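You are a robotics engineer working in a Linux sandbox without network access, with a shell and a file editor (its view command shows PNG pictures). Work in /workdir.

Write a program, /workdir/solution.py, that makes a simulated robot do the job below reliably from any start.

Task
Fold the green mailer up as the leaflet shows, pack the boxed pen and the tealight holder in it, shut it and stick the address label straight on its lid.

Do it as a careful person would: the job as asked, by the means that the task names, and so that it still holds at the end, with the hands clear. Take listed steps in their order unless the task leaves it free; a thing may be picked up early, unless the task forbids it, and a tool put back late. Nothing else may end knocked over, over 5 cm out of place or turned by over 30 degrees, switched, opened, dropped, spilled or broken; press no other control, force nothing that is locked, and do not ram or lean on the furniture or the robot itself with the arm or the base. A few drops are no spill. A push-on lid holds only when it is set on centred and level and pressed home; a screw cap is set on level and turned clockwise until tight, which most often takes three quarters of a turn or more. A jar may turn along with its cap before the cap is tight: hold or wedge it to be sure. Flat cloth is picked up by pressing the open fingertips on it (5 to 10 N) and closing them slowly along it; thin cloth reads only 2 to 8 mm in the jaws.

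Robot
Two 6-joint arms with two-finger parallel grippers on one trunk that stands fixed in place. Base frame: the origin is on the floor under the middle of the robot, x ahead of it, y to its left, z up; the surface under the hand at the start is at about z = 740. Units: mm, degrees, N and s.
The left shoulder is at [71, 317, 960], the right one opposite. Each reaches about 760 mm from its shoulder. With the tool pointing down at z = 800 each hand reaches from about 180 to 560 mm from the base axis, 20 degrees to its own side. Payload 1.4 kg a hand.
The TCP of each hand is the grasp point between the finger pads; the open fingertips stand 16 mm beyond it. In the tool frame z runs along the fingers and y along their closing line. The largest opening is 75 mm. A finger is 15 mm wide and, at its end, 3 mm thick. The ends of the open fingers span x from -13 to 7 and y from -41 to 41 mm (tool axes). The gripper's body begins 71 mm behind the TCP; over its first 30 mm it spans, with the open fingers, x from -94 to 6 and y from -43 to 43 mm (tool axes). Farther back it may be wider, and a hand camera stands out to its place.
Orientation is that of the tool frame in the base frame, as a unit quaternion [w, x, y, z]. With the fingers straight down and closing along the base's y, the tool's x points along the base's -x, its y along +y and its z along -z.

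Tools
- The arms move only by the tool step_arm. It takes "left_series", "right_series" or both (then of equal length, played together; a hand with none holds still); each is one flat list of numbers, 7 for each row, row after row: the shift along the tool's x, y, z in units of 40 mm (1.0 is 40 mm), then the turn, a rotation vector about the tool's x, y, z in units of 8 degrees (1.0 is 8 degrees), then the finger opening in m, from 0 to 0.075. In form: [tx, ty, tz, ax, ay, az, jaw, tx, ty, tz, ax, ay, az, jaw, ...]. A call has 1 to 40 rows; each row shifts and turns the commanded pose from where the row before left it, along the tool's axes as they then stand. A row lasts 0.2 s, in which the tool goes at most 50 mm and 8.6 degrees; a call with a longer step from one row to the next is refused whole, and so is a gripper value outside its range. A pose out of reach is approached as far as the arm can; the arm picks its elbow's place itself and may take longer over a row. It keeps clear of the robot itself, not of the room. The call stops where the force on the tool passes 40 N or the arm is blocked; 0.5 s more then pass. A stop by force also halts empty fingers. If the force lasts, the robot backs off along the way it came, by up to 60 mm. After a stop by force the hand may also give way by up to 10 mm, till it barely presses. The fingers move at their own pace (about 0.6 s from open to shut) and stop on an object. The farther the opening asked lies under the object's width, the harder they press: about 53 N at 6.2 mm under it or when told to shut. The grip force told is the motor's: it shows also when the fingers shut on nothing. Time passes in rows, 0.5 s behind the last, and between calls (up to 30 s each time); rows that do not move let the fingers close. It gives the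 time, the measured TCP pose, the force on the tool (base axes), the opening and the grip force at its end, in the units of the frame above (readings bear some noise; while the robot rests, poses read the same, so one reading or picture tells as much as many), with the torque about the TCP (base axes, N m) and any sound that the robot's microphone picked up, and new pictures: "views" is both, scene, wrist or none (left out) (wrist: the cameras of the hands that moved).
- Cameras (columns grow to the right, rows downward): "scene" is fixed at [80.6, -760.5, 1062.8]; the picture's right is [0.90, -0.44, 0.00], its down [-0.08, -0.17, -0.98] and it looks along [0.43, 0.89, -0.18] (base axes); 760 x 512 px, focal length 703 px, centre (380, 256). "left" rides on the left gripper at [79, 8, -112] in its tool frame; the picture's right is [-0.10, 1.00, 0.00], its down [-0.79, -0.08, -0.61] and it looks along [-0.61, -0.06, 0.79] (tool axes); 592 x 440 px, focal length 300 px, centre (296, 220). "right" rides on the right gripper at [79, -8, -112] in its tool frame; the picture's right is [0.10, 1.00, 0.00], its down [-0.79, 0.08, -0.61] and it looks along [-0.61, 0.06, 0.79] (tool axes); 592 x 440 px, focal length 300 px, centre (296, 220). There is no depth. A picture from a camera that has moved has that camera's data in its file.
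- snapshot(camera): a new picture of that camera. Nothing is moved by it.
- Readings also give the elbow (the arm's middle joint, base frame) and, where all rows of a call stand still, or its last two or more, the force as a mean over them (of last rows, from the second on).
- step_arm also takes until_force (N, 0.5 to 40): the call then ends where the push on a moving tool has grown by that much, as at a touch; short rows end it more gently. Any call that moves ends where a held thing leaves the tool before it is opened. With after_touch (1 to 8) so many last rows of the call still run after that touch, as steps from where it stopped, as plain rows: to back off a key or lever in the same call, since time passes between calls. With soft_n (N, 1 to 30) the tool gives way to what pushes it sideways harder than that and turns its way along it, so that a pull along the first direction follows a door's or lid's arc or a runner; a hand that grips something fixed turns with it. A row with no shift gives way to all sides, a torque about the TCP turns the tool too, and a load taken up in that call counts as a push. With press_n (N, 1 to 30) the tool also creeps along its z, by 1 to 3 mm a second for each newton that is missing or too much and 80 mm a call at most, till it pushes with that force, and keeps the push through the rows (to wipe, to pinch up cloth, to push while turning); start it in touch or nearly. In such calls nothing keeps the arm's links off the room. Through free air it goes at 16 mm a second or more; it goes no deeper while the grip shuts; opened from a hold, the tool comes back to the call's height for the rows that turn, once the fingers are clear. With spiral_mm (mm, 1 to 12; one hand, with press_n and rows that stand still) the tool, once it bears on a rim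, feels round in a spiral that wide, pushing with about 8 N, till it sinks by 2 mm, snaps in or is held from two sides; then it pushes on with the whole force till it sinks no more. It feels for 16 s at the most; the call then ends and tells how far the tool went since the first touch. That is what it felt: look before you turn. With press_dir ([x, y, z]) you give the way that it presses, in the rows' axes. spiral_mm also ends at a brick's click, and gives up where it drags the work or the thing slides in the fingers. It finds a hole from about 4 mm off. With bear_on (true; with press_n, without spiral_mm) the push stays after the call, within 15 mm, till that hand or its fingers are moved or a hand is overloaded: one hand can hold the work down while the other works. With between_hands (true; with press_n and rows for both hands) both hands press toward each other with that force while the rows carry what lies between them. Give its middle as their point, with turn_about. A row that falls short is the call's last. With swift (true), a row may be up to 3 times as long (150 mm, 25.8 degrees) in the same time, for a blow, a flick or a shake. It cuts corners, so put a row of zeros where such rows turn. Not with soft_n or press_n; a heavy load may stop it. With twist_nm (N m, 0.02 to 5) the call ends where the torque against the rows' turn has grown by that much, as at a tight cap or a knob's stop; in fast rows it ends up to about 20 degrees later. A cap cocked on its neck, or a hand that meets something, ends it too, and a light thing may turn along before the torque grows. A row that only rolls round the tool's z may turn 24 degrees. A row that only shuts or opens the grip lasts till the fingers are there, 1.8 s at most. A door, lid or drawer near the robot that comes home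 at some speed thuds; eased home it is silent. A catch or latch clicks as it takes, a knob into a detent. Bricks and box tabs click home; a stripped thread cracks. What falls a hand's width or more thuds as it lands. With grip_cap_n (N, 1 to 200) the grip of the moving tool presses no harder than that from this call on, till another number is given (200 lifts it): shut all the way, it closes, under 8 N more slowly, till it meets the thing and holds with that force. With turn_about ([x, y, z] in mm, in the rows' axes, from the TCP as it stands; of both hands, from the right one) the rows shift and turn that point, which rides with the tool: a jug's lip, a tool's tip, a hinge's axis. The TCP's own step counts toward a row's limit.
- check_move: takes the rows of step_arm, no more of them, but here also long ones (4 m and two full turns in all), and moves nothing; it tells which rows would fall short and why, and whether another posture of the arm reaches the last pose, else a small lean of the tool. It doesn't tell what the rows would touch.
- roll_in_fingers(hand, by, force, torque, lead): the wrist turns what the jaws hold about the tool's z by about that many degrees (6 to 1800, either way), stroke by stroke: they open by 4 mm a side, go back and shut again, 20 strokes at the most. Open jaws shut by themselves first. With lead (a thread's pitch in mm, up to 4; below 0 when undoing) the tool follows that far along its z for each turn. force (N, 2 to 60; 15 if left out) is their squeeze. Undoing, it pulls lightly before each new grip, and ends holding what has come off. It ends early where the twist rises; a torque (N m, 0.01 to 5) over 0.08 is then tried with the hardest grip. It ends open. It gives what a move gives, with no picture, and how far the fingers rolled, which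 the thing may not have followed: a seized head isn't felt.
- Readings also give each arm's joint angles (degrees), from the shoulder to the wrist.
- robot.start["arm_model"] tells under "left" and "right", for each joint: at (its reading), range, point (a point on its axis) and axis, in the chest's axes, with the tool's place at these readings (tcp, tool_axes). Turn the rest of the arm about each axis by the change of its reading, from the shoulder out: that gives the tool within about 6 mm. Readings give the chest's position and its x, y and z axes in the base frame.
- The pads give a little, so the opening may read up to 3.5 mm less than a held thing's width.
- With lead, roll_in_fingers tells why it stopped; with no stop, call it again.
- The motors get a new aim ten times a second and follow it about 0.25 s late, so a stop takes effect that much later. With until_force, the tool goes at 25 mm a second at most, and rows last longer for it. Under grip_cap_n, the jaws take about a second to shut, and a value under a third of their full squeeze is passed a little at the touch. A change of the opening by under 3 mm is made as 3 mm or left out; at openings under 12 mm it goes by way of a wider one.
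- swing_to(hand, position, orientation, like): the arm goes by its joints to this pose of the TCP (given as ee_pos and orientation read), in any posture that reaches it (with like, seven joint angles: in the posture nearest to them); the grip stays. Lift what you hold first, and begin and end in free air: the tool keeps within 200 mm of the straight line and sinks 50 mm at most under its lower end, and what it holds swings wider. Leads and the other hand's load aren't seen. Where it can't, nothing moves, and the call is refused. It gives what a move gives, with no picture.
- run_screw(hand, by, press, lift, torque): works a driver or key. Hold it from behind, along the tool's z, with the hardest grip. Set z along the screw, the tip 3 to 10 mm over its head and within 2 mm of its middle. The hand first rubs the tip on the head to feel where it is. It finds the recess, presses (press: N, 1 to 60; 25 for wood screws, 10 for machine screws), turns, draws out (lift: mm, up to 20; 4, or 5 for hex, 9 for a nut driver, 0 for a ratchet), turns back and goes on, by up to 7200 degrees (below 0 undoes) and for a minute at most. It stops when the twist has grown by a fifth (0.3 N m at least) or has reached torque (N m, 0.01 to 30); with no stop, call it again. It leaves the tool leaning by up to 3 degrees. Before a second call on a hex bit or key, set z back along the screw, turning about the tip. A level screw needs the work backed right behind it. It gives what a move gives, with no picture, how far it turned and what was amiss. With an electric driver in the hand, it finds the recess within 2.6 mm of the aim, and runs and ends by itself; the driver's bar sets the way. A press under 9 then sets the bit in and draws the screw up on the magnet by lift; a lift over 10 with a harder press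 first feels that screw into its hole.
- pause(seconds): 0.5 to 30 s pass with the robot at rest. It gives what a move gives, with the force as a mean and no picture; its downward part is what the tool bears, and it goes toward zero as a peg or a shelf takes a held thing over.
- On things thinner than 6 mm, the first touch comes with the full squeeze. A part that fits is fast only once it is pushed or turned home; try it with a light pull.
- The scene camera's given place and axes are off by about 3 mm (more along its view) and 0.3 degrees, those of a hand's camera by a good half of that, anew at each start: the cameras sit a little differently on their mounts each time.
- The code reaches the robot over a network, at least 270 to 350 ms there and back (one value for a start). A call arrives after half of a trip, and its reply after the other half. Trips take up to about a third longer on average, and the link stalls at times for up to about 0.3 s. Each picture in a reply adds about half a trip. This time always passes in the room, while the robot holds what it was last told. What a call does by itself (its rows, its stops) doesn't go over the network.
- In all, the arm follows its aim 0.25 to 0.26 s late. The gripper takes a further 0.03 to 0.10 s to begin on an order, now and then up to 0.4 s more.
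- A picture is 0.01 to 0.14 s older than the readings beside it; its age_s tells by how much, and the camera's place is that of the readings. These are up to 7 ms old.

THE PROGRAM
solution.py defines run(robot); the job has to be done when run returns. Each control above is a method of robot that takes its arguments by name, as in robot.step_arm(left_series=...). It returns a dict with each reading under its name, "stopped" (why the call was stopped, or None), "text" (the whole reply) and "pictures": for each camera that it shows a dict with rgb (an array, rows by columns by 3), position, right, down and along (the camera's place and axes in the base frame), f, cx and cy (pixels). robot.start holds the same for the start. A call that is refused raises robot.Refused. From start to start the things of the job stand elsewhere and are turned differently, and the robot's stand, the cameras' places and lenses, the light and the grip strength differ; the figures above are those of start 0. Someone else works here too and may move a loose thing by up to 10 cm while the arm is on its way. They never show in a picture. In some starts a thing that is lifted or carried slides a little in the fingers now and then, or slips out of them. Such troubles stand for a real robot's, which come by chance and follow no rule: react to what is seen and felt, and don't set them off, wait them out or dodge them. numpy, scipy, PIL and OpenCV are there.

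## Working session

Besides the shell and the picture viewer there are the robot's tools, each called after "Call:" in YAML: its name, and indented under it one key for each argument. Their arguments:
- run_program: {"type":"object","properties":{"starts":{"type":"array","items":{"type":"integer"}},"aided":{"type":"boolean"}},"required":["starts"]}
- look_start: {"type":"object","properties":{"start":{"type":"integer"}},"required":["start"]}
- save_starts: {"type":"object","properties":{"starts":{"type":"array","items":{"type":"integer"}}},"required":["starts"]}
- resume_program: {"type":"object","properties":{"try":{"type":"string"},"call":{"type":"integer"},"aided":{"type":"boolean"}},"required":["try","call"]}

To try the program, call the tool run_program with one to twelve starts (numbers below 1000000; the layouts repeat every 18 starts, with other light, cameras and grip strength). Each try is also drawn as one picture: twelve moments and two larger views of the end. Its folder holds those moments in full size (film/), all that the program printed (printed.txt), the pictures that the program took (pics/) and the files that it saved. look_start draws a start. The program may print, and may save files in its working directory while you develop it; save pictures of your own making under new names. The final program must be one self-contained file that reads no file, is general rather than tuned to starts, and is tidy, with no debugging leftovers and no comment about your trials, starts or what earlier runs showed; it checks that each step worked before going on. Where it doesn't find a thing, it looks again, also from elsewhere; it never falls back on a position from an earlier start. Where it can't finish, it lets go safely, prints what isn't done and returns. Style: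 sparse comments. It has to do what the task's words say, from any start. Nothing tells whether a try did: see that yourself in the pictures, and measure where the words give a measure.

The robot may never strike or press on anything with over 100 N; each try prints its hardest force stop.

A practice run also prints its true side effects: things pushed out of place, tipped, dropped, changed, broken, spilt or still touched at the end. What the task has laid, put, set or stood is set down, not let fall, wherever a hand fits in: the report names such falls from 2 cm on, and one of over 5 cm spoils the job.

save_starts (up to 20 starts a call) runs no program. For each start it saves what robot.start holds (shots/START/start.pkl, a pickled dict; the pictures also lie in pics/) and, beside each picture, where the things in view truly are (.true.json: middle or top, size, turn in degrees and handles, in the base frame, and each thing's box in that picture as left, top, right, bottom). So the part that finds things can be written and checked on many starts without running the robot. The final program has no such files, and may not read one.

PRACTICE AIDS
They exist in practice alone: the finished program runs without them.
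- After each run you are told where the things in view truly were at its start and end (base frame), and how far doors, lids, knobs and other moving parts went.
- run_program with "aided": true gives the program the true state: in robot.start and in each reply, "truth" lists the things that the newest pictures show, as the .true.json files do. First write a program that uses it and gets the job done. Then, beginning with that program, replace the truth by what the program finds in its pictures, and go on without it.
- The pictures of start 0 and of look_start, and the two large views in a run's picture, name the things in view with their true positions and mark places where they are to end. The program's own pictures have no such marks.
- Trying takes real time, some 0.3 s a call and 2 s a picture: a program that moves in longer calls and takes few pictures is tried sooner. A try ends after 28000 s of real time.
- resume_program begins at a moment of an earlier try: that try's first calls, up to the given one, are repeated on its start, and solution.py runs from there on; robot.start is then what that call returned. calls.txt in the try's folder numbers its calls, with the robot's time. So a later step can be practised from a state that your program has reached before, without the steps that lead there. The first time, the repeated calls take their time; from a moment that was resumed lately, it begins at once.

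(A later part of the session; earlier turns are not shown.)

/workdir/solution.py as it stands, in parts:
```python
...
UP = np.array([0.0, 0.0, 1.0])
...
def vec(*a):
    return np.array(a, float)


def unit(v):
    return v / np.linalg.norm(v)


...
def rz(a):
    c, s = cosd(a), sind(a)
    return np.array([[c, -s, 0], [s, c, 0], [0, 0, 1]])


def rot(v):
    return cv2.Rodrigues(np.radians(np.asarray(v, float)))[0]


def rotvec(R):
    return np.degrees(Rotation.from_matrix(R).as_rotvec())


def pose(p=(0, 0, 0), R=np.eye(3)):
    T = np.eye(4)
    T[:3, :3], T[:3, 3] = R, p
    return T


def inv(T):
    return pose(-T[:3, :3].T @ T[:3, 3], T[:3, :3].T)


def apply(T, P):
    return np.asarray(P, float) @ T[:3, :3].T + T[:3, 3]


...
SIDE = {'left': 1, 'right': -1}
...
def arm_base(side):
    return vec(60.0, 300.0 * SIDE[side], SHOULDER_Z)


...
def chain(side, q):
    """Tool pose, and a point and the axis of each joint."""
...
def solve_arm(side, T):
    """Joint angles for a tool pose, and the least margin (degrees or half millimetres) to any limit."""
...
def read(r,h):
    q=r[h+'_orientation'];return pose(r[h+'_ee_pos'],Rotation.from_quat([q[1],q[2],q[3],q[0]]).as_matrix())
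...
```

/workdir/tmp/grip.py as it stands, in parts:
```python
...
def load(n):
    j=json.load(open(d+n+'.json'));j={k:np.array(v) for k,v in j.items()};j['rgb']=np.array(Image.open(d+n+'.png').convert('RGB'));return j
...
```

Call:
run_program:
  starts: [1,3,9]
  aided: true

```text
start 1: the program ran to its end; ended at 107 s after 36 calls; force stops 0; side effects: none; picture: runs/004_start1/film.png
truly, at the start (base frame, mm): green mailer middle [294.0, -56.0, 741.0], turned -93.0 degrees; boxed pen middle [269.0, 392.0, 758.0], turned 54.0 degrees; green mailer inside top [298.0, -57.0, 743.0], turned -93.0 degrees; tealight holder middle [353.0, 352.0, 759.0], turned 52.0 degrees; address label middle [275.0, -364.0, 815.0], turned -118.0 degrees; green mailer left inner wall middle [303.0, 151.0, 741.0], turned to 0.0 degrees (shut 90.0, open 0.0); green mailer left wall top middle [301.0, 114.0, 741.0], turned to 0.0 degrees (shut 90.0, open 0.0); green mailer left outer wall middle [300.0, 76.0, 741.0], turned to -0.0 degrees (shut 90.0, open 0.0); green mailer front wall middle [201.0, -52.0, 741.0], turned to 0.0 degrees (shut 90.0, open 0.0); green mailer left back ear middle [391.0, 61.0, 741.0], turned to 0.0 degrees (shut 90.0, open 0.0); green mailer right outer wall middle [288.0, -189.0, 741.0], turned to -0.0 degrees (shut 90.0, open 0.0); green mailer right front ear middle [196.0, -173.0, 741.0], turned to -0.0 degrees (shut 90.0, open 0.0); green mailer back wall middle [387.0, -61.0, 741.0], turned to -0.0 degrees (shut 90.0, open 0.0); green mailer right wall top middle [286.0, -227.0, 741.0], turned to 0.0 degrees (shut 90.0, open 0.0); green mailer left front ear middle [207.0, 69.0, 741.0], turned to -0.0 degrees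 (shut 90.0, open 0.0); green mailer right back ear middle [380.0, -182.0, 741.0], turned to 0.0 degrees (shut 90.0, open 0.0)
truly, at the end (base frame, mm): green mailer middle [294.0, -56.0, 741.0], turned -93.0 degrees; boxed pen middle [269.0, 392.0, 758.0], turned 54.0 degrees; green mailer inside top [298.0, -57.0, 743.0], turned -93.0 degrees; tealight holder middle [353.0, 352.0, 759.0], turned 52.0 degrees; address label middle [275.0, -364.0, 815.0], turned -118.0 degrees; label feeder middle [310.0, -382.0, 777.0], turned -118.0 degrees; order board middle [309.0, 361.0, 744.0], turned 52.0 degrees; green mailer right inner wall middle [284.0, -264.0, 741.0], turned to 0.0 degrees (shut 90.0, open 0.0); green mailer right wall top middle [286.0, -227.0, 741.0], turned to 0.0 degrees (shut 90.0, open 0.0); green mailer right outer wall middle [288.0, -189.0, 741.0], turned to -0.0 degrees (shut 90.0, open 0.0); green mailer right back ear middle [380.0, -182.0, 741.0], turned to 0.0 degrees (shut 90.0, open 0.0); green mailer right front ear middle [196.0, -173.0, 741.0], turned to -0.0 degrees (shut 90.0, open 0.0); green mailer left inner wall middle [303.0, 151.0, 741.0], turned to 0.0 degrees (shut 90.0, open 0.0); green mailer right lid wing middle [474.0, -178.0, 741.0], turned to 0.0 degrees (shut 90.0, open 0.0); green mailer left wall top middle [301.0, 114.0, 741.0], turned to 0.0 degrees (shut 90.0, open 0.0); green mailer left outer wall middle [300.0, 76.0, 741.0], turned to -0.0 degrees (shut 90.0, open 0.0)
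truly, parts that move: green mailer left inner wall turns from 90 (shut) to 0 (open) degrees: 0 at the start, 0 to 0 on the way, 0 at the end; green mailer left wall top turns from 90 (shut) to 0 (open) degrees: 0 at the start, 0 to 0 on the way, 0 at the end; green mailer left outer wall turns from 90 (shut) to 0 (open) degrees: -0 at the start, -0 to -0 on the way, -0 at the end; green mailer front wall turns from 90 (shut) to 0 (open) degrees: 0 at the start, 0 to 0 on the way, 0 at the end; green mailer left back ear turns from 90 (shut) to 0 (open) degrees: 0 at the start, 0 to 0 on the way, 0 at the end; green mailer right outer wall turns from 90 (shut) to 0 (open) degrees: -0 at the start, -0 to -0 on the way, -0 at the end; green mailer right front ear turns from 90 (shut) to 0 (open) degrees: -0 at the start, -0 to -0 on the way, -0 at the end; green mailer back wall turns from 90 (shut) to 0 (open) degrees: -0 at the start, -0 to -0 on the way, -0 at the end

start 3: the program ran to its end; ended at 109 s after 36 calls; force stops 0; side effects: none; picture: runs/004_start3/film.png
truly, at the start (base frame, mm): green mailer middle [384.0, -3.0, 741.0], turned -75.0 degrees; boxed pen middle [456.0, 402.0, 758.0], turned -58.0 degrees; green mailer inside top [387.0, -2.0, 743.0], turned -75.0 degrees; tealight holder middle [388.0, 339.0, 759.0], turned -60.0 degrees; address label middle [360.0, -433.0, 815.0], turned -111.0 degrees; green mailer right front ear middle [326.0, -144.0, 741.0], turned to -0.0 degrees (shut 90.0, open 0.0); green mailer front wall middle [294.0, -27.0, 741.0], turned to 0.0 degrees (shut 90.0, open 0.0); green mailer right outer wall middle [418.0, -131.0, 741.0], turned to -0.0 degrees (shut 90.0, open 0.0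); green mailer left inner wall middle [330.0, 198.0, 741.0], turned to 0.0 degrees (shut 90.0, open 0.0); green mailer left wall top middle [339.0, 162.0, 741.0], turned to 0.0 degrees (shut 90.0, open 0.0); green mailer right wall top middle [428.0, -168.0, 741.0], turned to 0.0 degrees (shut 90.0, open 0.0); green mailer left outer wall middle [349.0, 126.0, 741.0], turned to -0.0 degrees (shut 90.0, open 0.0); green mailer right inner wall middle [437.0, -204.0, 741.0], turned to 0.0 degrees (shut 90.0, open 0.0); green mailer left back ear middle [441.0, 138.0, 741.0], turned to 0.0 degrees (shut 90.0, open 0.0); green mailer left front ear middle [263.0, 91.0, 741.0], turned to -0.0 degrees (shut 90.0, open 0.0); green mailer right back ear middle [504.0, -96.0, 741.0], turned to 0.0 degrees (shut 90.0, open 0.0)
truly, at the end (base frame, mm): green mailer middle [384.0, -3.0, 741.0], turned -75.0 degrees; boxed pen middle [456.0, 402.0, 758.0], turned -58.0 degrees; green mailer inside top [387.0, -2.0, 743.0], turned -75.0 degrees; tealight holder middle [388.0, 339.0, 759.0], turned -60.0 degrees; address label middle [360.0, -433.0, 815.0], turned -111.0 degrees; label feeder middle [397.0, -448.0, 777.0], turned -111.0 degrees; order board middle [413.0, 376.0, 744.0], turned -60.0 degrees; green mailer left inner wall middle [330.0, 198.0, 741.0], turned to 0.0 degrees (shut 90.0, open 0.0); green mailer right inner wall middle [437.0, -204.0, 741.0], turned to 0.0 degrees (shut 90.0, open 0.0); green mailer left wall top middle [339.0, 162.0, 741.0], turned to 0.0 degrees (shut 90.0, open 0.0); green mailer right front ear middle [326.0, -144.0, 741.0], turned to -0.0 degrees (shut 90.0, open 0.0); green mailer right wall top middle [428.0, -168.0, 741.0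], turned to 0.0 degrees (shut 90.0, open 0.0); green mailer left outer wall middle [349.0, 126.0, 741.0], turned to -0.0 degrees (shut 90.0, open 0.0); green mailer right outer wall middle [418.0, -131.0, 741.0], turned to -0.0 degrees (shut 90.0, open 0.0); green mailer left back ear middle [441.0, 138.0, 741.0], turned to 0.0 degrees (shut 90.0, open 0.0); green mailer left front ear middle [263.0, 91.0, 741.0], turned to -0.0 degrees (shut 90.0, open 0.0)
truly, parts that move: green mailer right front ear turns from 90 (shut) to 0 (open) degrees: -0 at the start, -0 to -0 on the way, -0 at the end; green mailer front wall turns from 90 (shut) to 0 (open) degrees: 0 at the start, 0 to 0 on the way, 0 at the end; green mailer right outer wall turns from 90 (shut) to 0 (open) degrees: -0 at the start, -0 to -0 on the way, -0 at the end; green mailer left inner wall turns from 90 (shut) to 0 (open) degrees: 0 at the start, 0 to 0 on the way, 0 at the end; green mailer left wall top turns from 90 (shut) to 0 (open) degrees: 0 at the start, 0 to 0 on the way, 0 at the end; green mailer right wall top turns from 90 (shut) to 0 (open) degrees: 0 at the start, 0 to 0 on the way, 0 at the end; green mailer left outer wall turns from 90 (shut) to 0 (open) degrees: -0 at the start, -0 to -0 on the way, -0 at the end; green mailer right inner wall turns from 90 (shut) to 0 (open) degrees: 0 at the start, 0 to 0 on the way, 0 at the end

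start 9: the program ran to its end; ended at 112 s after 36 calls; force stops 0; side effects: none; picture: runs/004_start9/film.png
truly, at the start (base frame, mm): green mailer middle [417.0, -16.0, 741.0], turned -117.0 degrees; boxed pen middle [621.0, 412.0, 758.0], turned -131.0 degrees; green mailer inside top [421.0, -18.0, 743.0], turned -117.0 degrees; tealight holder middle [541.0, 458.0, 759.0], turned -133.0 degrees; address label middle [436.0, -338.0, 815.0], turned -69.0 degrees; green mailer right outer wall middle [356.0, -134.0, 741.0], turned to -0.0 degrees (shut 90.0, open 0.0); green mailer right front ear middle [280.0, -82.0, 741.0], turned to -0.0 degrees (shut 90.0, open 0.0); green mailer right wall top middle [339.0, -168.0, 741.0], turned to 0.0 degrees (shut 90.0, open 0.0); green mailer left front ear middle [391.0, 134.0, 741.0], turned to -0.0 degrees (shut 90.0, open 0.0); green mailer right inner wall middle [321.0, -201.0, 741.0], turned to 0.0 degrees (shut 90.0, open 0.0); green mailer front wall middle [334.0, 27.0, 741.0], turned to 0.0 degrees (shut 90.0, open 0.0); green mailer right back ear middle [443.0, -166.0, 741.0], turned to 0.0 degrees (shut 90.0, open 0.0); green mailer left wall top middle [496.0, 135.0, 741.0], turned to 0.0 degrees (shut 90.0, open 0.0); green mailer left outer wall middle [478.0, 102.0, 741.0], turned to -0.0 degrees (shut 90.0, open 0.0); green mailer left inner wall middle [513.0, 168.0, 741.0], turned to 0.0 degrees (shut 90.0, open 0.0); green mailer back wall middle [500.0, -59.0, 741.0], turned to -0.0 degrees (shut 90.0, open 0.0)
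truly, at the end (base frame, mm): green mailer middle [417.0, -16.0, 741.0], turned -117.0 degrees; green mailer inside top [421.0, -18.0, 743.0], turned -117.0 degrees; address label middle [436.0, -338.0, 815.0], turned -69.0 degrees; label feeder middle [474.0, -324.0, 777.0], turned -69.0 degrees; green mailer right inner wall middle [321.0, -201.0, 741.0], turned to 0.0 degrees (shut 90.0, open 0.0); green mailer right wall top middle [339.0, -168.0, 741.0], turned to 0.0 degrees (shut 90.0, open 0.0); green mailer right outer wall middle [356.0, -134.0, 741.0], turned to -0.0 degrees (shut 90.0, open 0.0); green mailer right back ear middle [443.0, -166.0, 741.0], turned to 0.0 degrees (shut 90.0, open 0.0); green mailer left front ear middle [391.0, 134.0, 741.0], turned to -0.0 degrees (shut 90.0, open 0.0); green mailer right lid wing middle [530.0, -202.0, 741.0], turned to 0.0 degrees (shut 90.0, open 0.0); green mailer right front ear middle [280.0, -82.0, 741.0], turned to -0.0 degrees (shut 90.0, open 0.0); green mailer left inner wall middle [513.0, 168.0, 741.0], turned to 0.0 degrees (shut 90.0, open 0.0); green mailer left wall top middle [496.0, 135.0, 741.0], turned to 0.0 degrees (shut 90.0, open 0.0); green mailer left outer wall middle [478.0, 102.0, 741.0], turned to -0.0 degrees (shut 90.0, open 0.0); green mailer front wall middle [334.0, 27.0, 741.0], turned to 0.0 degrees (shut 90.0, open 0.0)
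truly, parts that move: green mailer right outer wall turns from 90 (shut) to 0 (open) degrees: -0 at the start, -0 to -0 on the way, -0 at the end; green mailer right front ear turns from 90 (shut) to 0 (open) degrees: -0 at the start, -0 to -0 on the way, -0 at the end; green mailer right wall top turns from 90 (shut) to 0 (open) degrees: 0 at the start, 0 to 0 on the way, 0 at the end; green mailer left front ear turns from 90 (shut) to 0 (open) degrees: -0 at the start, -0 to -0 on the way, -0 at the end; green mailer right inner wall turns from 90 (shut) to 0 (open) degrees: 0 at the start, 0 to 0 on the way, 0 at the end; green mailer front wall turns from 90 (shut) to 0 (open) degrees: 0 at the start, 0 to 0 on the way, 0 at the end; green mailer right back ear turns from 90 (shut) to 0 (open) degrees: 0 at the start, 0 to 0 on the way, 0 at the end; green mailer left wall top turns from 90 (shut) to 0 (open) degrees: 0 at the start, 0 to 0 on the way, 0 at the end
```

```bash
cd /workdir; cat > tmp/flat.py <<'E'
import sys,pickle;sys.path.insert(0,'/workdir')
from solution import *
from PIL import Image
half=[(0,304),(68,304),(78,300),(82,290),(82,242.5),(87,242.5),(87,240),(144,220),(144,186),(130,158),(110,138),(87,130),(95,128),(120,126),(148,112),(148,61),(167.4,59),(167.4,56),(242,53),(242,-53),(167.4,-56),(167.4,-59),(148,-61),(148,-112),(120,-126),(95,-128),(0,-128)]
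def samples(half,step=4):
    poly=np.array(half+[(-a,b) for a,b in half[::-1]],float);P=[];N=[]
    for a,b in zip(poly[:-1],poly[1:]):
        L=np.linalg.norm(b-a)
        if L<8: continue
        for t in np.arange(3,L-2,step):
            P.append(a+(b-a)*t/L);N.append(vec(-(b-a)[1],(b-a)[0])/L)
    return np.c_[P,np.full(len(P),2.5)],np.c_[N,np.zeros(len(N))]
def cam(p): return pose(p['position'],Rotation.from_matrix(np.c_[p['right'],p['down'],p['along']]).as_matrix())
def proj(p,C,P):
    Q=apply(inv(C),P);z=np.maximum(Q[...,2:],1);return Q[...,:2]/z*p['f']+vec(p['cx']-.5,p['cy']-.5)
def look(im,uv): return cv2.remap(im,np.float32(uv[...,0]),np.float32(uv[...,1]),cv2.INTER_LINEAR,borderValue=np.nan)
def fit(p,C,half=half):
    rgb=cv2.GaussianBlur(p['rgb'].astype(np.float32),(0,0),.7)
    g=(rgb[...,1]-rgb[...,0])/(rgb[...,1]+rgb[...,0]+20)
    P,N=samples(half)
    for R in (30,20,12,8,5,3,3):
        uv=proj(p,C,P);tn=proj(p,C,P+np.cross(N,UP))-uv;n=np.c_[tn[:,1],-tn[:,0]];n/=np.linalg.norm(n,axis=1)[:,None]+1e-9
        n*=np.sign(((proj(p,C,P+N)-uv)*n).sum(1))[:,None]
        t=np.arange(-R-3,R+3.1,.5);G=look(g,uv[:,None]+t[None,:,None]*n[:,None])
        a,b=G[:,:-12],G[:,12:];sc=np.nan_to_num(np.minimum(a-.06,-.03-b),nan=-1)
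        sc2=np.where(sc>0,np.nan_to_num(G[:,4:-8]-G[:,8:-4]),-1)
        k=sc2.argmax(1);ok=sc2.max(1)>.03;d=t[6:-6][k]
        tgt=uv+d[:,None]*n
        def res(x): return (((proj(p,C@pose(x[:3],rot(x[3:])),P[ok])-tgt[ok])*n[ok]).sum(1))
        x=least_squares(lambda x:np.r_[res(x),x[:3]/30,x[3:]/10],np.zeros(6),loss='soft_l1',f_scale=max(.5,R/10)).x
        r=res(x);C=C@pose(x[:3],rot(x[3:]))
    return C,ok.sum(),np.median(abs(r))
if __name__=='__main__':
    k=2.6;u,v=np.meshgrid(np.arange(-260,260,1/k),np.arange(320,-140,-1/k));S=np.zeros(u.shape+(3,));W=np.zeros(u.shape);out=[]
    for s in (1,3,9):
        m,log=pickle.load(open(f'runs/004_start{s}/log.pkl','rb'))
        M=pose((m['centre'][0],m['centre'][1],740),rz(m['yaw']))
        for r in log:
            p=r['pictures'][r['hand']];C0=inv(M)@cam(p)
            C,n,e=fit(p,C0);D=(M@C)@inv(M@C0)
            print(s,r['hand'],n,round(e,2),np.round((M@C)[:3,3]-p['position'],1),np.round(rotvec(D[:3,:3]),1))
            if n<80 or e>1: continue
            P=np.stack([u,v,u*0+2.5],-1);uv=proj(p,C,P);im=look(p['rgb'].astype(np.float32),uv)
            Q=apply(inv(C),P);w=np.nan_to_num((Q[...,2]>0)*(im.max(-1)>70)*(150/np.linalg.norm(Q,axis=-1))**8)*~np.isnan(im[...,0])*(uv[...,1]<200)
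            S+=np.nan_to_num(im)*w[...,None];W+=w
    im=np.uint8(S/(W[...,None]+1e-12));np.save('tmp/ortho.npy',im)
    for a,b in half: cv2.circle(im,(int((a+260)*k),int((320-b)*k)),2,(255,0,0),-1)
    Image.fromarray(im).save('tmp/o.png')
E
python3 tmp/flat.py | awk 'NR%3==0'
```

```text
1 left 165 0.5 [-8.8  1.2 -1. ] [-3.5 -3.  -0.6]
1 left 215 0.49 [-4.1  1.5 -1.8] [-3.6 -2.2 -0.2]
1 left 208 0.49 [-11.2  -4.4   4.8] [-4.1 -0.1 -0.1]
1 left 137 0.5 [-1.9 -0.1 -2.9] [-4.3  0.1  0.5]
1 right 165 0.54 [ 5.3 -3.8 -8.6] [-3.6 -2.  -1.8]
1 right 133 0.49 [ 0.  -9.3  1.2] [-3.5 -1.  -2.5]
1 right 133 0.53 [ 8.1  7.4 -2.1] [-4.7  0.1 -3.1]
1 right 165 0.57 [ 6.2 -2.7 -1.7] [-2.7  0.  -1.8]
1 right 138 0.5 [6.4 0.3 6.4] [-4.3 -0.5 -2.6]
3 left 114 0.48 [-15.9   0.1 -10. ] [-2.7 -3.3  1.4]
3 left 202 0.51 [-3.4 -3.6 -0.3] [-1.5 -2.2  0.8]
3 left 238 0.51 [-5.7 -9.1 -3.3] [-1.2 -2.   1.1]
3 left 104 0.43 [-10.7   4.3   1.5] [-2.5 -1.8  0.9]
3 left 209 0.52 [-4.8 -1.1 -0.9] [-1.4 -2.3  1.1]
3 right 74 0.48 [ 1.   4.7 -5.7] [ 1.5 -0.3  1. ]
3 right 295 0.52 [-1.   1.  -7.9] [ 1.4 -0.8  1.3]
3 right 153 0.47 [-1.6  0.9 -4.9] [ 1.6 -1.4  1.8]
3 right 179 0.55 [ 3.1 -5.7 -7.2] [ 1.6 -0.6  2.3]
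9 left 203 0.56 [-10.   -6.8  -0.9] [ 1.4 -1.4  2.6]
9 left 229 0.53 [ -0.5 -12.3  -1.2] [ 1.8 -1.2  2.4]
9 left 161 0.51 [-6.8  3.9  7.5] [ 0.4 -1.1  2.4]
9 left 182 0.51 [  0.1 -10.3  -2.2] [ 2.  -1.1  2.7]
9 left 240 0.52 [-5.1 -8.9  2.8] [ 0.9 -0.8  3. ]
9 right 164 0.99 [ 4.9 -3.5 -0.6] [-0.6  1.8 -0.6]
9 right 182 0.54 [ 2.2 -8.1  1.8] [-0.6  2.8 -0.2]
9 right 116 0.43 [  0.9 -12.6  -0.4] [-1.6  1.7 -0.4]
9 right 163 0.46 [  5.7  -8.8 -12.3] [-0.2  3.2 -0.4]
9 right 111 0.51 [  5.  -13.1   3.4] [-1.3  2.2 -0.5]
```

View /workdir/tmp/o.png

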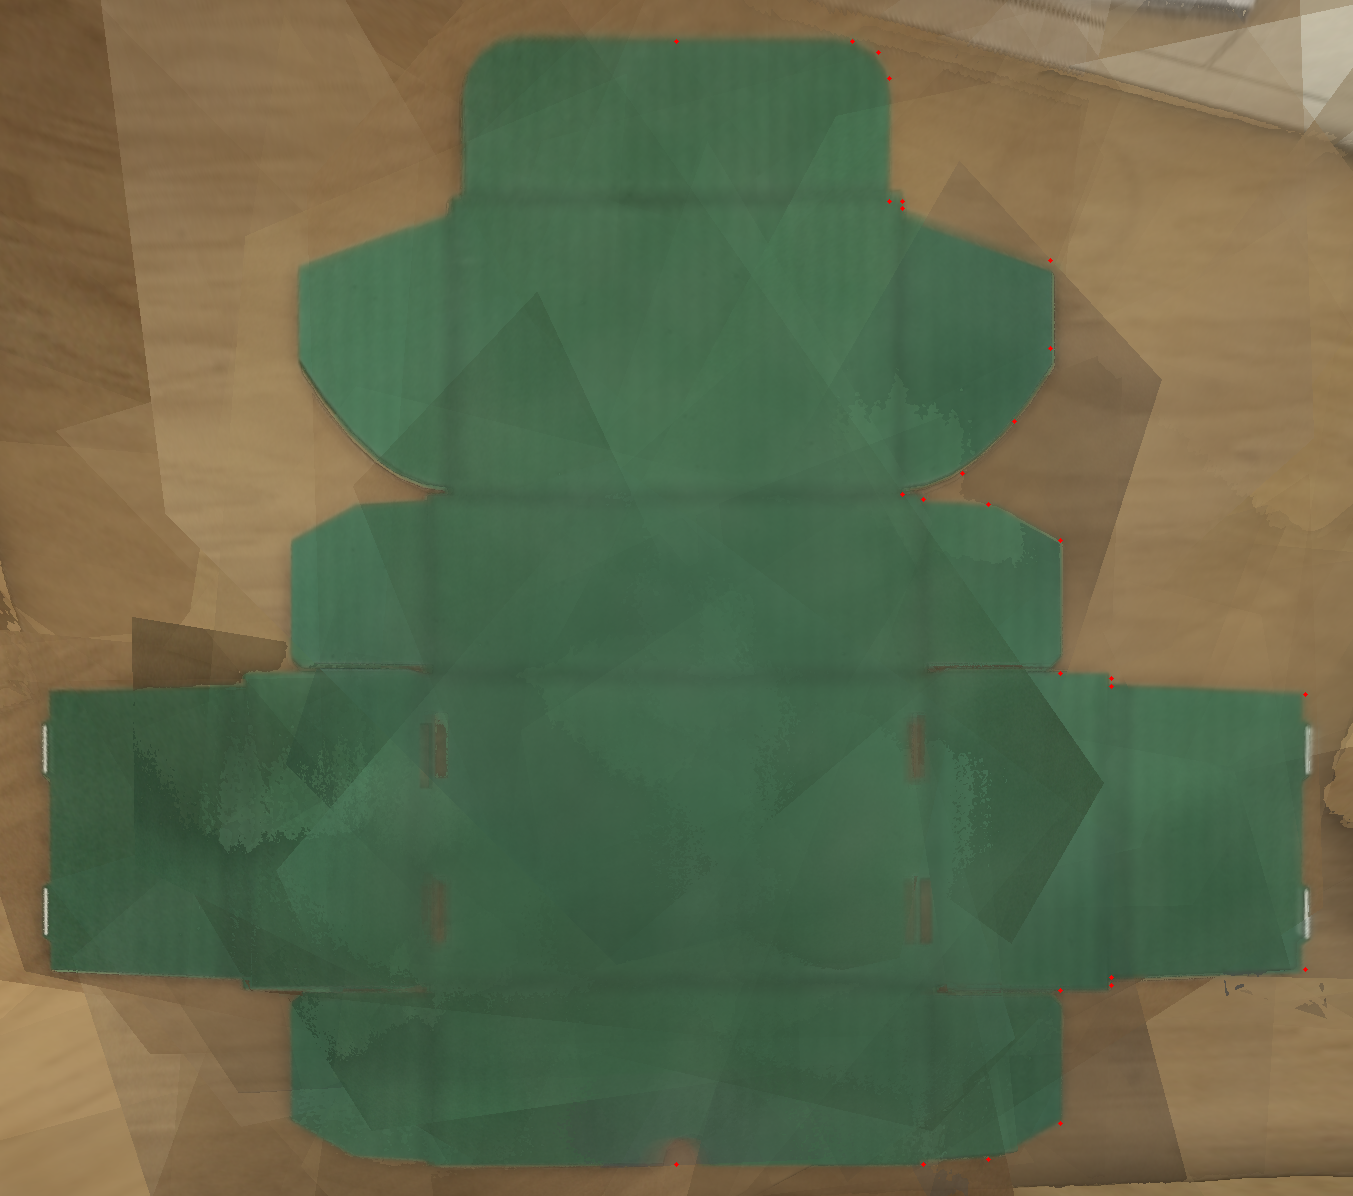

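```bash
cd /workdir; cat > tmp/bundle.py <<'E'
import sys,pickle;sys.path.insert(0,'/workdir');sys.path.insert(0,'/workdir/tmp')
from solution import *
from flat import cam,proj,look
np.set_printoptions(precision=2,suppress=True,linewidth=200)
# segments of the right half, outside on the left of the direction of travel
SEG=[((0,305.7),(62,305.7)),((68,305),(81,292)),((82,286),(82,246)),((87.3,237.3),(145,216)),((145,216),(145,180.4)),((145,180.4),(130,158)),((130,158),(110,138)),((110,138),(92,132)),((100,127),(123,126)),((125,125.5),(148,112)),((148,112),(148,68)),((150,60.7),(167,60.7)),((168,56.5),(241,53)),((241,53),(241,43)),((241,20),(241,-20)),((241,-43),(241,-53)),((241,-53),(168,-56.5)),((167,-60.7),(150,-60.7)),((148,-68),(148,-112)),((148,-112),(125,-125.5)),((123,-126),(100,-127)),((95,-128.3),(10,-128.3))]
for a,b in ((20,44),(-44,-20)): SEG+=[((90,b),(90,a)),((95,a),(95,b))]
SEG=np.array(SEG,float)
def samples(step=4):
    P=[];N=[];I=[]
    for i,(a,b) in enumerate(SEG):
        L=np.linalg.norm(b-a)
        for t in np.arange(3,L-2,step):
            for s in (1,-1):
                P.append((a+(b-a)*t/L)*(s,1));N.append(vec(-(b-a)[1],(b-a)[0])/L*(s,1));I.append((i,t/L))
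    return np.c_[P,np.full(len(P),2.5)],np.c_[N,np.zeros(len(N))],np.array(I)
def measure(p,g,C,P,N,R,slots):
    uv=proj(p,C,P);tn=proj(p,C,P+np.cross(N,UP))-uv;n=np.c_[tn[:,1],-tn[:,0]];n/=np.linalg.norm(n,axis=1)[:,None]+1e-9
    n*=np.sign(((proj(p,C,P+N)-uv)*n).sum(1))[:,None]
    t=np.arange(-R-3,R+3.1,.5);G=look(g,uv[:,None]+t[None,:,None]*n[:,None])
    a,b=G[:,:-12],G[:,8:-4] if R<4 else G[:,12:];sc=np.nan_to_num(np.minimum(a-.06,-.02-b),nan=-1)
    sc2=np.where(sc>0,np.nan_to_num(G[:,4:-8]-G[:,8:-4]),-1)
    k=sc2.argmax(1);ok=sc2.max(1)>.03;d=t[6:-6][k]
    full=np.nan_to_num(G[:,4:-8]-G[:,8:-4]);i=np.arange(len(k));kk=np.clip(k,1,full.shape[1]-2)
    l,c,r=full[i,kk-1],full[i,kk],full[i,kk+1];d=d+.5*np.clip(.5*(l-r)/np.minimum(l-2*c+r,-1e-6),-1,1)
    if R>5: ok&=~slots
    return uv+d[:,None]*n,n,ok
def green(p):
    rgb=cv2.GaussianBlur(p['rgb'].astype(np.float32),(0,0),.7)
    return (rgb[...,1]-rgb[...,0])/(rgb[...,1]+rgb[...,0]+20)
def fit(p,C,Rs):
    g=green(p);P,N,I=samples()
    for R in Rs:
        tgt,n,ok=measure(p,g,C,P,N,R,I[:,0]>=22)
        def res(x): return (((proj(p,C@pose(x[:3],rot(x[3:])),P[ok])-tgt[ok])*n[ok]).sum(1))
        x=least_squares(lambda x:np.r_[res(x),x[:3]/30,x[3:]/10],np.zeros(6),loss='soft_l1',f_scale=max(.3,R/10)).x
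        r=res(x);C=C@pose(x[:3],rot(x[3:]))
    s=((proj(p,C,P+N)-proj(p,C,P))*n).sum(1)[ok]
    return C,ok.sum(),np.median(abs(r)),I[ok],-r/s,s,(tgt[ok],n[ok],P[ok])
if __name__=='__main__':
    D=[]
    for s in (1,3,9):
        m,log=pickle.load(open(f'runs/004_start{s}/log.pkl','rb'))
        M=pose((m['centre'][0],m['centre'][1],740),rz(m['yaw']))
        for r in log:
            p=r['pictures'][r['hand']];D.append(dict(s=s,r=r,p=p,M=M,C=fit(p,inv(M)@cam(p),(30,20,12,8,5))[0]))
    for it in range(4):
        A=[]
        for d in D:
            d['C'],d['n'],d['e'],I,off,s,d['meas']=fit(d['p'],d['C'],(3,2))
            if d['n']>80 and d['e']<.6: A.append(np.c_[I,off,s])
        A=np.vstack(A);print(np.median([d['e'] for d in D]))
        for i in range(len(SEG)):
            B=A[(A[:,0]==i)&(abs(A[:,2]*A[:,3])<1.5)]
            if len(B)<20: continue
            c=np.linalg.lstsq(np.vstack([np.c_[1-B[:,1],B[:,1]]*B[:,3:],[[3,-3]]]),np.r_[B[:,2]*B[:,3],0],rcond=None)[0]
            a,b=SEG[i];nn=unit(vec(-(b-a)[1],(b-a)[0]));SEG[i]+=c[:,None]*nn
    print(SEG.reshape(-1,4).round(1))
    pickle.dump(D,open('tmp/D.pkl','wb'))
E
python3 tmp/bundle.py
cat > tmp/kinfit.py <<'E'
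import sys,pickle;sys.path.insert(0,'/workdir');sys.path.insert(0,'/workdir/tmp')
from solution import *
from flat import cam,proj
np.set_printoptions(precision=2,suppress=True,linewidth=200)
D=pickle.load(open('tmp/D.pkl','rb'))
for s in (1,3,9):
  for h in SIDE:
    print(s,h)
    for d in D:
        if d['s']!=s or d['r']['hand']!=h or d['n']<100 or d['e']>.5: continue
        T=read(d['r'],h);X=inv(T)@cam(d['p']);Tt=d['M']@d['C']@inv(X)
        q=solve_arm(h,T)[0];qt=solve_arm(h,Tt)[0]
        if s==1: print(q.round(0),'dq',qt-q,'dp',(Tt-T)[:3,3].round(1),rotvec(Tt[:3,:3]@T[:3,:3].T).round(1),d['n'],round(d['e'],2))
    print(X[:3].round(3).tolist())
E
python3 tmp/kinfit.py
```

```text
0.3487995836322925
0.26255511916236707
0.2077503493378685
0.17185347511360566
[[   0.   305.9   62.   305.7]
 [  68.4  305.4   81.4  292.4]
 [  81.9  286.    82.1  246. ]
 [  87.1  236.7  145.1  216.2]
 [ 146.5  216.   146.6  180.4]
 [ 146.5  179.4  130.9  157.4]
 [ 130.9  157.1  110.2  137.8]
 [ 110.   138.2   92.4  131.1]
 [ 100.   126.3  122.9  124.8]
 [ 124.6  124.7  147.9  111.9]
 [ 149.6  112.   149.8   68. ]
 [ 150.    61.2  167.    60.9]
 [ 168.    56.9  241.    53.6]
 [ 241.2   53.   241.2   43. ]
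 [ 241.4   20.   241.4  -20. ]
 [ 241.4  -43.   241.4  -53. ]
 [ 241.   -53.2  168.   -56.3]
 [ 167.   -60.2  150.   -60.3]
 [ 149.9  -68.   150.  -112. ]
 [ 147.8 -111.6  124.5 -124.7]
 [ 122.9 -124.5  100.  -126. ]
 [  95.  -128.3   10.  -128.2]
 [  89.7   44.    89.7   20. ]
 [  93.9   20.    93.9   44. ]
 [  89.7  -20.    89.8  -44. ]
 [  94.   -44.    94.   -20. ]]
1 left
[-62.  58.  58.  71. -12. -16.] dq [-0.5  -3.29  5.18 -6.02 -1.16  1.11] dp [-4.  -9.1  0.5] [-3.9 -0.9  0.7] 120 0.16
[-56.  12. 120.  28.   6. -59.] dq [-1.19 -2.95  2.16 -3.22 -1.04  1.71] dp [-6.7 -9.9  8.9] [-4.4 -0.9 -0. ] 201 0.13
[-37.  29. 113.  16. -30.  40.] dq [-0.74 -3.39  4.44 -5.64 -0.71  1.  ] dp [-6.4 -4.1  9.6] [-3.3 -2.6 -0.3] 167 0.21
[-61.  42.  85.  45.   5. -33.] dq [-0.59 -3.01  4.11 -5.16 -1.3   1.27] dp [-5.6 -8.3  4. ] [-4.4 -0.7  0.4] 126 0.1
[-57.  35.  88.  53.   7. -25.] dq [-1.01 -2.9   3.43 -4.53 -1.29  1.46] dp [ -6.9 -10.5   3. ] [-4.3 -1.1  0.3] 206 0.19
[-41.  25. 111.  28. -27.  -3.] dq [-0.52 -3.36  4.14 -5.27 -0.82  1.02] dp [-3.6 -4.9  6.8] [-3.4 -2.4  0.1] 208 0.14
[-61.  53.  63.  69.   8. -71.] dq [-0.47 -2.51  3.51 -5.09 -1.63  1.28] dp [ -3.7 -11.    1.1] [-4.5 -0.6  0.9] 152 0.13
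[-71.  29. 100.  42.  11. -56.] dq [-0.94 -1.94  1.51 -3.19 -1.29  1.59] dp [ -7.7 -10.9   5.6] [-4.2  0.3  0.3] 165 0.13
[-70.   2. 132.  26.  19. -73.] dq [-2.09 -2.55  0.68 -1.49 -0.75  2.57] dp [-10.8 -10.9   9.3] [-4.5  0.1 -0.1] 207 0.15
[-54.  46.  79.  44. -20.   9.] dq [-0.8  -3.48  5.13 -5.83 -0.78  1.12] dp [-6.4 -6.7  6.1] [-3.7 -1.4  0.1] 150 0.09
[-54.  31. 107.  38.   1.  57.] dq [-1.38 -2.87  3.51 -4.9  -0.8   2.1 ] dp [ -6.5 -11.2   5.1] [-4.1 -1.7  0.6] 199 0.18
[-60.  50.  62.  68.  20. -52.] dq [-0.54 -2.76  3.72 -4.66 -1.6   1.4 ] dp [-5.2 -8.9  1.3] [-4.4 -0.6  0.7] 156 0.1
[-56.  20. 131.  -1.  -0. -68.] dq [-0.59 -2.9   2.3  -3.38 -1.06  1.07] dp [-3.8 -7.6 12.8] [-4.1 -1.  -0.2] 149 0.06
[-48.  57.  63.  61.  -2.  62.] dq [-1.08 -3.88  6.44 -6.75 -0.96  1.56] dp [ -6.3 -10.9   3.6] [-3.7 -2.   0.5] 155 0.37
[[-0.098, -0.787, -0.609, 79.481], [0.995, -0.077, -0.06, 8.128], [0.001, -0.612, 0.791, -112.831]]
1 right
[ 49.  45.  78.  65.   1. -43.] dq [-1.1   1.54 -1.51  2.17 -3.26 -1.41] dp [ 10.  -12.8  -4.3] [-3.9 -1.1 -2. ] 190 0.19
[ 47.  26. 119.  16. -18. -93.] dq [-0.97  1.76 -1.    1.66 -2.58 -1.04] dp [  7.7 -13.2  -8.6] [-3.  -0.2 -2.7] 168 0.12
[20. 34. 96. 54. 20. 48.] dq [-0.24  2.45 -3.46  2.97 -2.18 -1.78] dp [ 4.2 -5.9 -1.4] [-3.1  1.6 -1.7] 236 0.12
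[44. 47. 76. 67. 22. 21.] dq [-1.06  2.9  -3.92  3.8  -3.1  -1.1 ] dp [ 10.  -11.1  -3.6] [-4.5  0.  -1.5] 143 0.14
[ 61.  24. 124.  22. -15.  41.] dq [-1.84  1.96 -1.77  2.22 -2.58 -0.13] dp [ 11.9 -12.6  -1. ] [-3.3 -1.  -2.3] 128 0.1
[ 37.  33.  98.  57.  -6. -45.] dq [-0.79  1.61 -1.76  2.18 -2.79 -1.46] dp [  6.3 -10.1  -1.8] [-3.5 -0.3 -1.8] 169 0.27
[ 37.  45.  83.  52.  -6. -23.] dq [-0.82  1.97 -2.72  2.92 -2.69 -1.46] dp [  6.7 -10.6  -1.7] [-3.4 -0.  -2.2] 143 0.14
[ 44.  23. 120.  35.  11.  93.] dq [-0.92  2.35 -2.32  2.54 -2.57 -1.48] dp [  7.1 -11.1  -4. ] [-3.8  0.3 -2.4] 140 0.16
[42. 26. 92. 66.  8. 91.] dq [-0.48  2.32 -2.54  2.38 -2.43 -1.82] dp [ 6.2 -8.2 -1.9] [-3.5  0.  -2. ] 199 0.15
[ 38.  27. 105.  41.  -8.  -3.] dq [-0.99  1.76 -1.94  2.23 -2.27 -0.87] dp [  6.  -10.4  -1.7] [-2.9  0.2 -2.1] 173 0.13
[ 47.  50.  74.  72. -15.   1.] dq [-1.29  2.05 -2.78  2.52 -2.87 -1.34] dp [ 10.7 -10.4   1.1] [-3.2 -1.3 -1.7] 158 0.13
[ 34.  43.  91.  40.   5. -28.] dq [-0.79  1.95 -2.41  3.01 -2.57 -1.19] dp [  5.  -11.3  -5.1] [-3.5  0.8 -2.2] 145 0.25
[ 52.   7. 128.  44.  -1.  47.] dq [-1.57  2.39 -1.91  1.96 -2.83 -0.96] dp [  9.8 -10.4  -0. ] [-3.7 -0.7 -2.5] 147 0.13
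[49. 49. 77. 59. -2.  2.] dq [-0.97  2.14 -2.73  2.83 -3.05 -1.23] dp [  9.5 -10.9  -1.8] [-3.7 -1.  -1.8] 102 0.24
[[0.097, -0.787, -0.609, 78.762], [0.995, 0.077, 0.059, -6.561], [0.001, -0.612, 0.791, -112.906]]
3 left
[[-0.1, -0.785, -0.611, 78.574], [0.995, -0.079, -0.061, 7.705], [-0.0, -0.614, 0.789, -112.447]]
3 right
[[0.096, -0.788, -0.608, 77.932], [0.995, 0.075, 0.06, -7.846], [-0.001, -0.611, 0.791, -112.799]]
9 left
[[-0.097, -0.787, -0.61, 78.679], [0.995, -0.076, -0.06, 7.633], [0.001, -0.613, 0.79, -112.72]]
9 right
[[0.097, -0.787, -0.609, 78.382], [0.995, 0.077, 0.059, -6.797], [0.001, -0.612, 0.791, -112.926]]
```

```bash
cd /workdir; cat > tmp/kinfit.py <<'E'
import sys,pickle;sys.path.insert(0,'/workdir');sys.path.insert(0,'/workdir/tmp')
from solution import *
from flat import cam,proj
np.set_printoptions(precision=2,suppress=True,linewidth=200)
D=pickle.load(open('tmp/D.pkl','rb'))
def grav(h,q):
    T,P,A=chain(h,q)
    coms=[(1,(P[1]+P[2])/2,1.3),(2,(P[2]+P[3])/2,1.0),(3,(P[3]+P[4])/2,.45),(4,P[4],.4),(5,apply(T,(-40,0,-90)),.7)]
    t=np.zeros(6)
    for k,c,m in coms:
        for j in range(k+1): t[j]+=A[j]@np.cross(c-P[j],vec(0,0,-9.81*m))/1000
    return t
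def model(h,q,x,kind):
    dq=x[:6].copy()
    if 'c' in kind: dq=dq+x[6:12]*grav(h,q)
    T=chain(h,q+dq)[0]
    if 't' in kind: T=T@pose(x[12:15],rot(x[15:18]))
    if 'b' in kind: B=pose(arm_base(h));T=B@pose(x[18:21],rot(x[21:24]))@inv(B)@T
    if 'p' in kind: T=pose(T[:3,3],rot(rz(q[0])@x[24:27])@T[:3,:3])
    return T
for s in (1,3,9):
  for h in SIDE:
    DD=[d for d in D if d['s']==s and d['r']['hand']==h and d['n']>100 and d['e']<.3]
    Q=[solve_arm(h,read(d['r'],h))[0] for d in DD]
    Tt=[d['M']@d['C']@inv(inv(read(d['r'],h))@cam(d['p'])) for d in DD]
    for kind in ('','c','t','ct','cb','cp','ctb','ctbp'):
        def res(x,full=True):
            r=[]
            Mc=DD[0]['M']@pose((x[27],x[28],0),rz(x[29]))@inv(DD[0]['M'])
            for q,T in zip(Q,Tt):
                T=Mc@T;E=model(h,q,x,kind);r.append(np.r_[(E-T)[:3,3],rotvec(E[:3,:3]@T[:3,:3].T)*4])
            r=np.array(r)
            return np.r_[r.ravel(),x[:6]/3,x[6:12]/1,x[12:15]/5,x[15:18]/3,x[18:21]/5,x[21:24]/2,x[24:27]/3,x[27:29]/.3,x[29]/.3] if full else r
        x=least_squares(res,np.zeros(30),loss='soft_l1').x;r=res(x,False)
        print(s,h,len(DD),kind.ljust(4),'rms',np.sqrt((r**2).mean(0))/[1,1,1,4,4,4],*([x[:6],x[6:12],x[12:18]] if kind=='ct' else [x[:6],x[6:12],x[18:24]] if kind=='cb' else []))
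E
python3 tmp/kinfit.py
```

```text
1 left 13      rms [1.62 2.59 3.27 0.18 0.24 0.14]
1 left 13 c    rms [1.59 2.09 1.45 0.25 0.2  0.18]
1 left 13 t    rms [1.42 2.24 1.77 0.16 0.18 0.2 ]
1 left 13 ct   rms [1.32 1.62 0.88 0.26 0.12 0.22] [-1.04 -2.98  1.85 -4.69 -1.11  0.21] [-0.    0.14  0.13  0.03  1.06  0.17] [ 2.45  0.69 -4.7   0.12 -0.28 -0.41]
1 left 13 cb   rms [1.76 1.29 0.79 0.15 0.17 0.19] [ 0.35 -1.26  1.28 -4.3  -1.29 -0.04] [ 0.    0.09 -0.07  0.37  1.3   0.12] [-12.58   1.75   3.78  -0.31  -0.04   0.15]
1 left 13 cp   rms [1.61 1.56 1.35 0.23 0.17 0.2 ]
1 left 13 ctb  rms [1.13 0.66 0.62 0.12 0.07 0.17]
1 left 13 ctbp rms [0.92 0.57 0.75 0.1  0.06 0.15]
1 right 14      rms [2.07 2.57 1.42 0.31 0.21 0.21]
1 right 14 c    rms [1.75 2.34 0.91 0.33 0.13 0.22]
1 right 14 t    rms [1.56 2.08 1.26 0.36 0.17 0.21]
1 right 14 ct   rms [1.38 1.8  0.79 0.28 0.15 0.22] [-0.9   2.3  -0.46  2.73 -2.58 -0.86] [ 0.   -0.08 -0.34  0.87 -0.55  0.05] [-0.42 -1.43  1.71  0.09  0.01  1.32]
1 right 14 cb   rms [1.22 1.62 0.65 0.18 0.15 0.17] [-0.28  1.56 -0.74  2.08 -1.8  -1.79] [0.   0.01 0.13 0.82 0.12 0.03] [ 8.04  1.45 -2.22  0.13 -1.48 -0.12]
1 right 14 cp   rms [1.71 2.09 0.96 0.34 0.13 0.18]
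1 right 14 ctb  rms [0.57 0.62 0.49 0.11 0.1  0.18]
1 right 14 ctbp rms [0.54 0.59 0.37 0.11 0.1  0.17]
3 left 13      rms [1.37 1.29 1.67 0.18 0.2  0.22]
3 left 13 c    rms [1.26 1.01 1.28 0.21 0.21 0.23]
3 left 13 t    rms [1.29 1.12 1.4  0.14 0.21 0.24]
3 left 13 ct   rms [1.22 0.86 1.22 0.18 0.2  0.25] [-0.63 -2.28  1.66 -3.09  0.31  0.47] [-0.    0.09  0.11  0.28  0.28  0.1 ] [-1.04 -0.3  -0.27 -0.13 -0.12 -0.39]
3 left 13 cb   rms [0.71 0.81 0.77 0.16 0.16 0.17] [ 0.06 -0.58  0.42 -2.58 -0.08  1.01] [-0.    0.06 -0.03  0.51  0.3   0.14] [-8.81  0.02  0.07  0.2  -0.5   0.03]
3 left 13 cp   rms [1.11 1.08 1.14 0.19 0.18 0.17]
3 left 13 ctb  rms [0.76 0.63 0.73 0.14 0.14 0.19]
3 left 13 ctbp rms [0.75 0.58 0.72 0.14 0.14 0.18]
3 right 11      rms [1.41 1.35 1.85 0.15 0.19 0.28]
3 right 11 c    rms [1.5  1.36 1.56 0.14 0.19 0.27]
3 right 11 t    rms [1.02 0.93 1.97 0.14 0.18 0.27]
3 right 11 ct   rms [1.03 0.83 1.63 0.15 0.17 0.27] [-0.01 -1.2   0.24 -1.57  0.79  1.08] [-0.    0.07  0.19  0.32  0.08 -0.01] [-1.56 -0.05  2.7  -0.12 -0.08 -1.07]
3 right 11 cb   rms [1.38 1.13 0.71 0.1  0.09 0.1 ] [-0.11  0.87 -0.12 -1.56  1.83  1.79] [ 0.    0.02 -0.04  0.39  0.41  0.03] [-4.24 -1.46  0.8  -0.66 -0.93 -0.05]
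3 right 11 cp   rms [1.15 1.19 0.97 0.15 0.19 0.1 ]
3 right 11 ctb  rms [0.75 0.69 0.71 0.12 0.07 0.1 ]
3 right 11 ctbp rms [0.62 0.71 0.7  0.11 0.08 0.1 ]
9 left 12      rms [1.41 1.99 1.83 0.16 0.13 0.16]
9 left 12 c    rms [1.57 1.83 1.04 0.11 0.1  0.15]
9 left 12 t    rms [0.7  0.87 0.97 0.16 0.13 0.15]
9 left 12 ct   rms [0.78 0.84 0.69 0.13 0.09 0.15] [-0.56 -0.84  0.39 -1.    2.1   0.82] [ 0.    0.06  0.03  0.43  0.28 -0.07] [ 2.99 -0.5  -4.4  -0.04 -0.07 -0.67]
9 left 12 cb   rms [1.44 1.64 0.65 0.07 0.1  0.11] [ 0.01 -0.62  1.1  -1.42  1.56  1.73] [-0.    0.06  0.1   0.47  1.26  0.04] [-3.84 -4.58  2.98  0.04 -1.08  0.  ]
9 left 12 cp   rms [1.53 1.85 0.74 0.1  0.13 0.11]
9 left 12 ctb  rms [0.6  0.74 0.44 0.07 0.08 0.11]
9 left 12 ctbp rms [0.59 0.71 0.4  0.07 0.06 0.12]
9 right 12      rms [1.36 2.19 0.82 0.16 0.26 0.12]
9 right 12 c    rms [0.83 2.05 0.84 0.14 0.23 0.12]
9 right 12 t    rms [1.74 0.85 0.66 0.14 0.18 0.14]
9 right 12 ct   rms [1.2  0.7  0.53 0.14 0.15 0.13] [-1.43  2.39 -1.47  3.16  0.31 -0.84] [-0.   -0.05 -0.24  1.16  0.04  0.02] [ 3.34  2.28  0.01 -0.17 -0.15  0.23]
9 right 12 cb   rms [0.89 1.68 0.71 0.12 0.19 0.09] [ 0.1  -1.04  1.36  0.77  0.95 -1.17] [0.   0.05 0.06 0.69 0.14 0.  ] [12.51 -4.4   3.52 -0.62 -0.    0.04]
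9 right 12 cp   rms [0.87 2.03 0.74 0.14 0.23 0.09]
9 right 12 ctb  rms [0.53 0.66 0.56 0.11 0.1  0.13]
9 right 12 ctbp rms [0.55 0.62 0.53 0.12 0.1  0.13]
```

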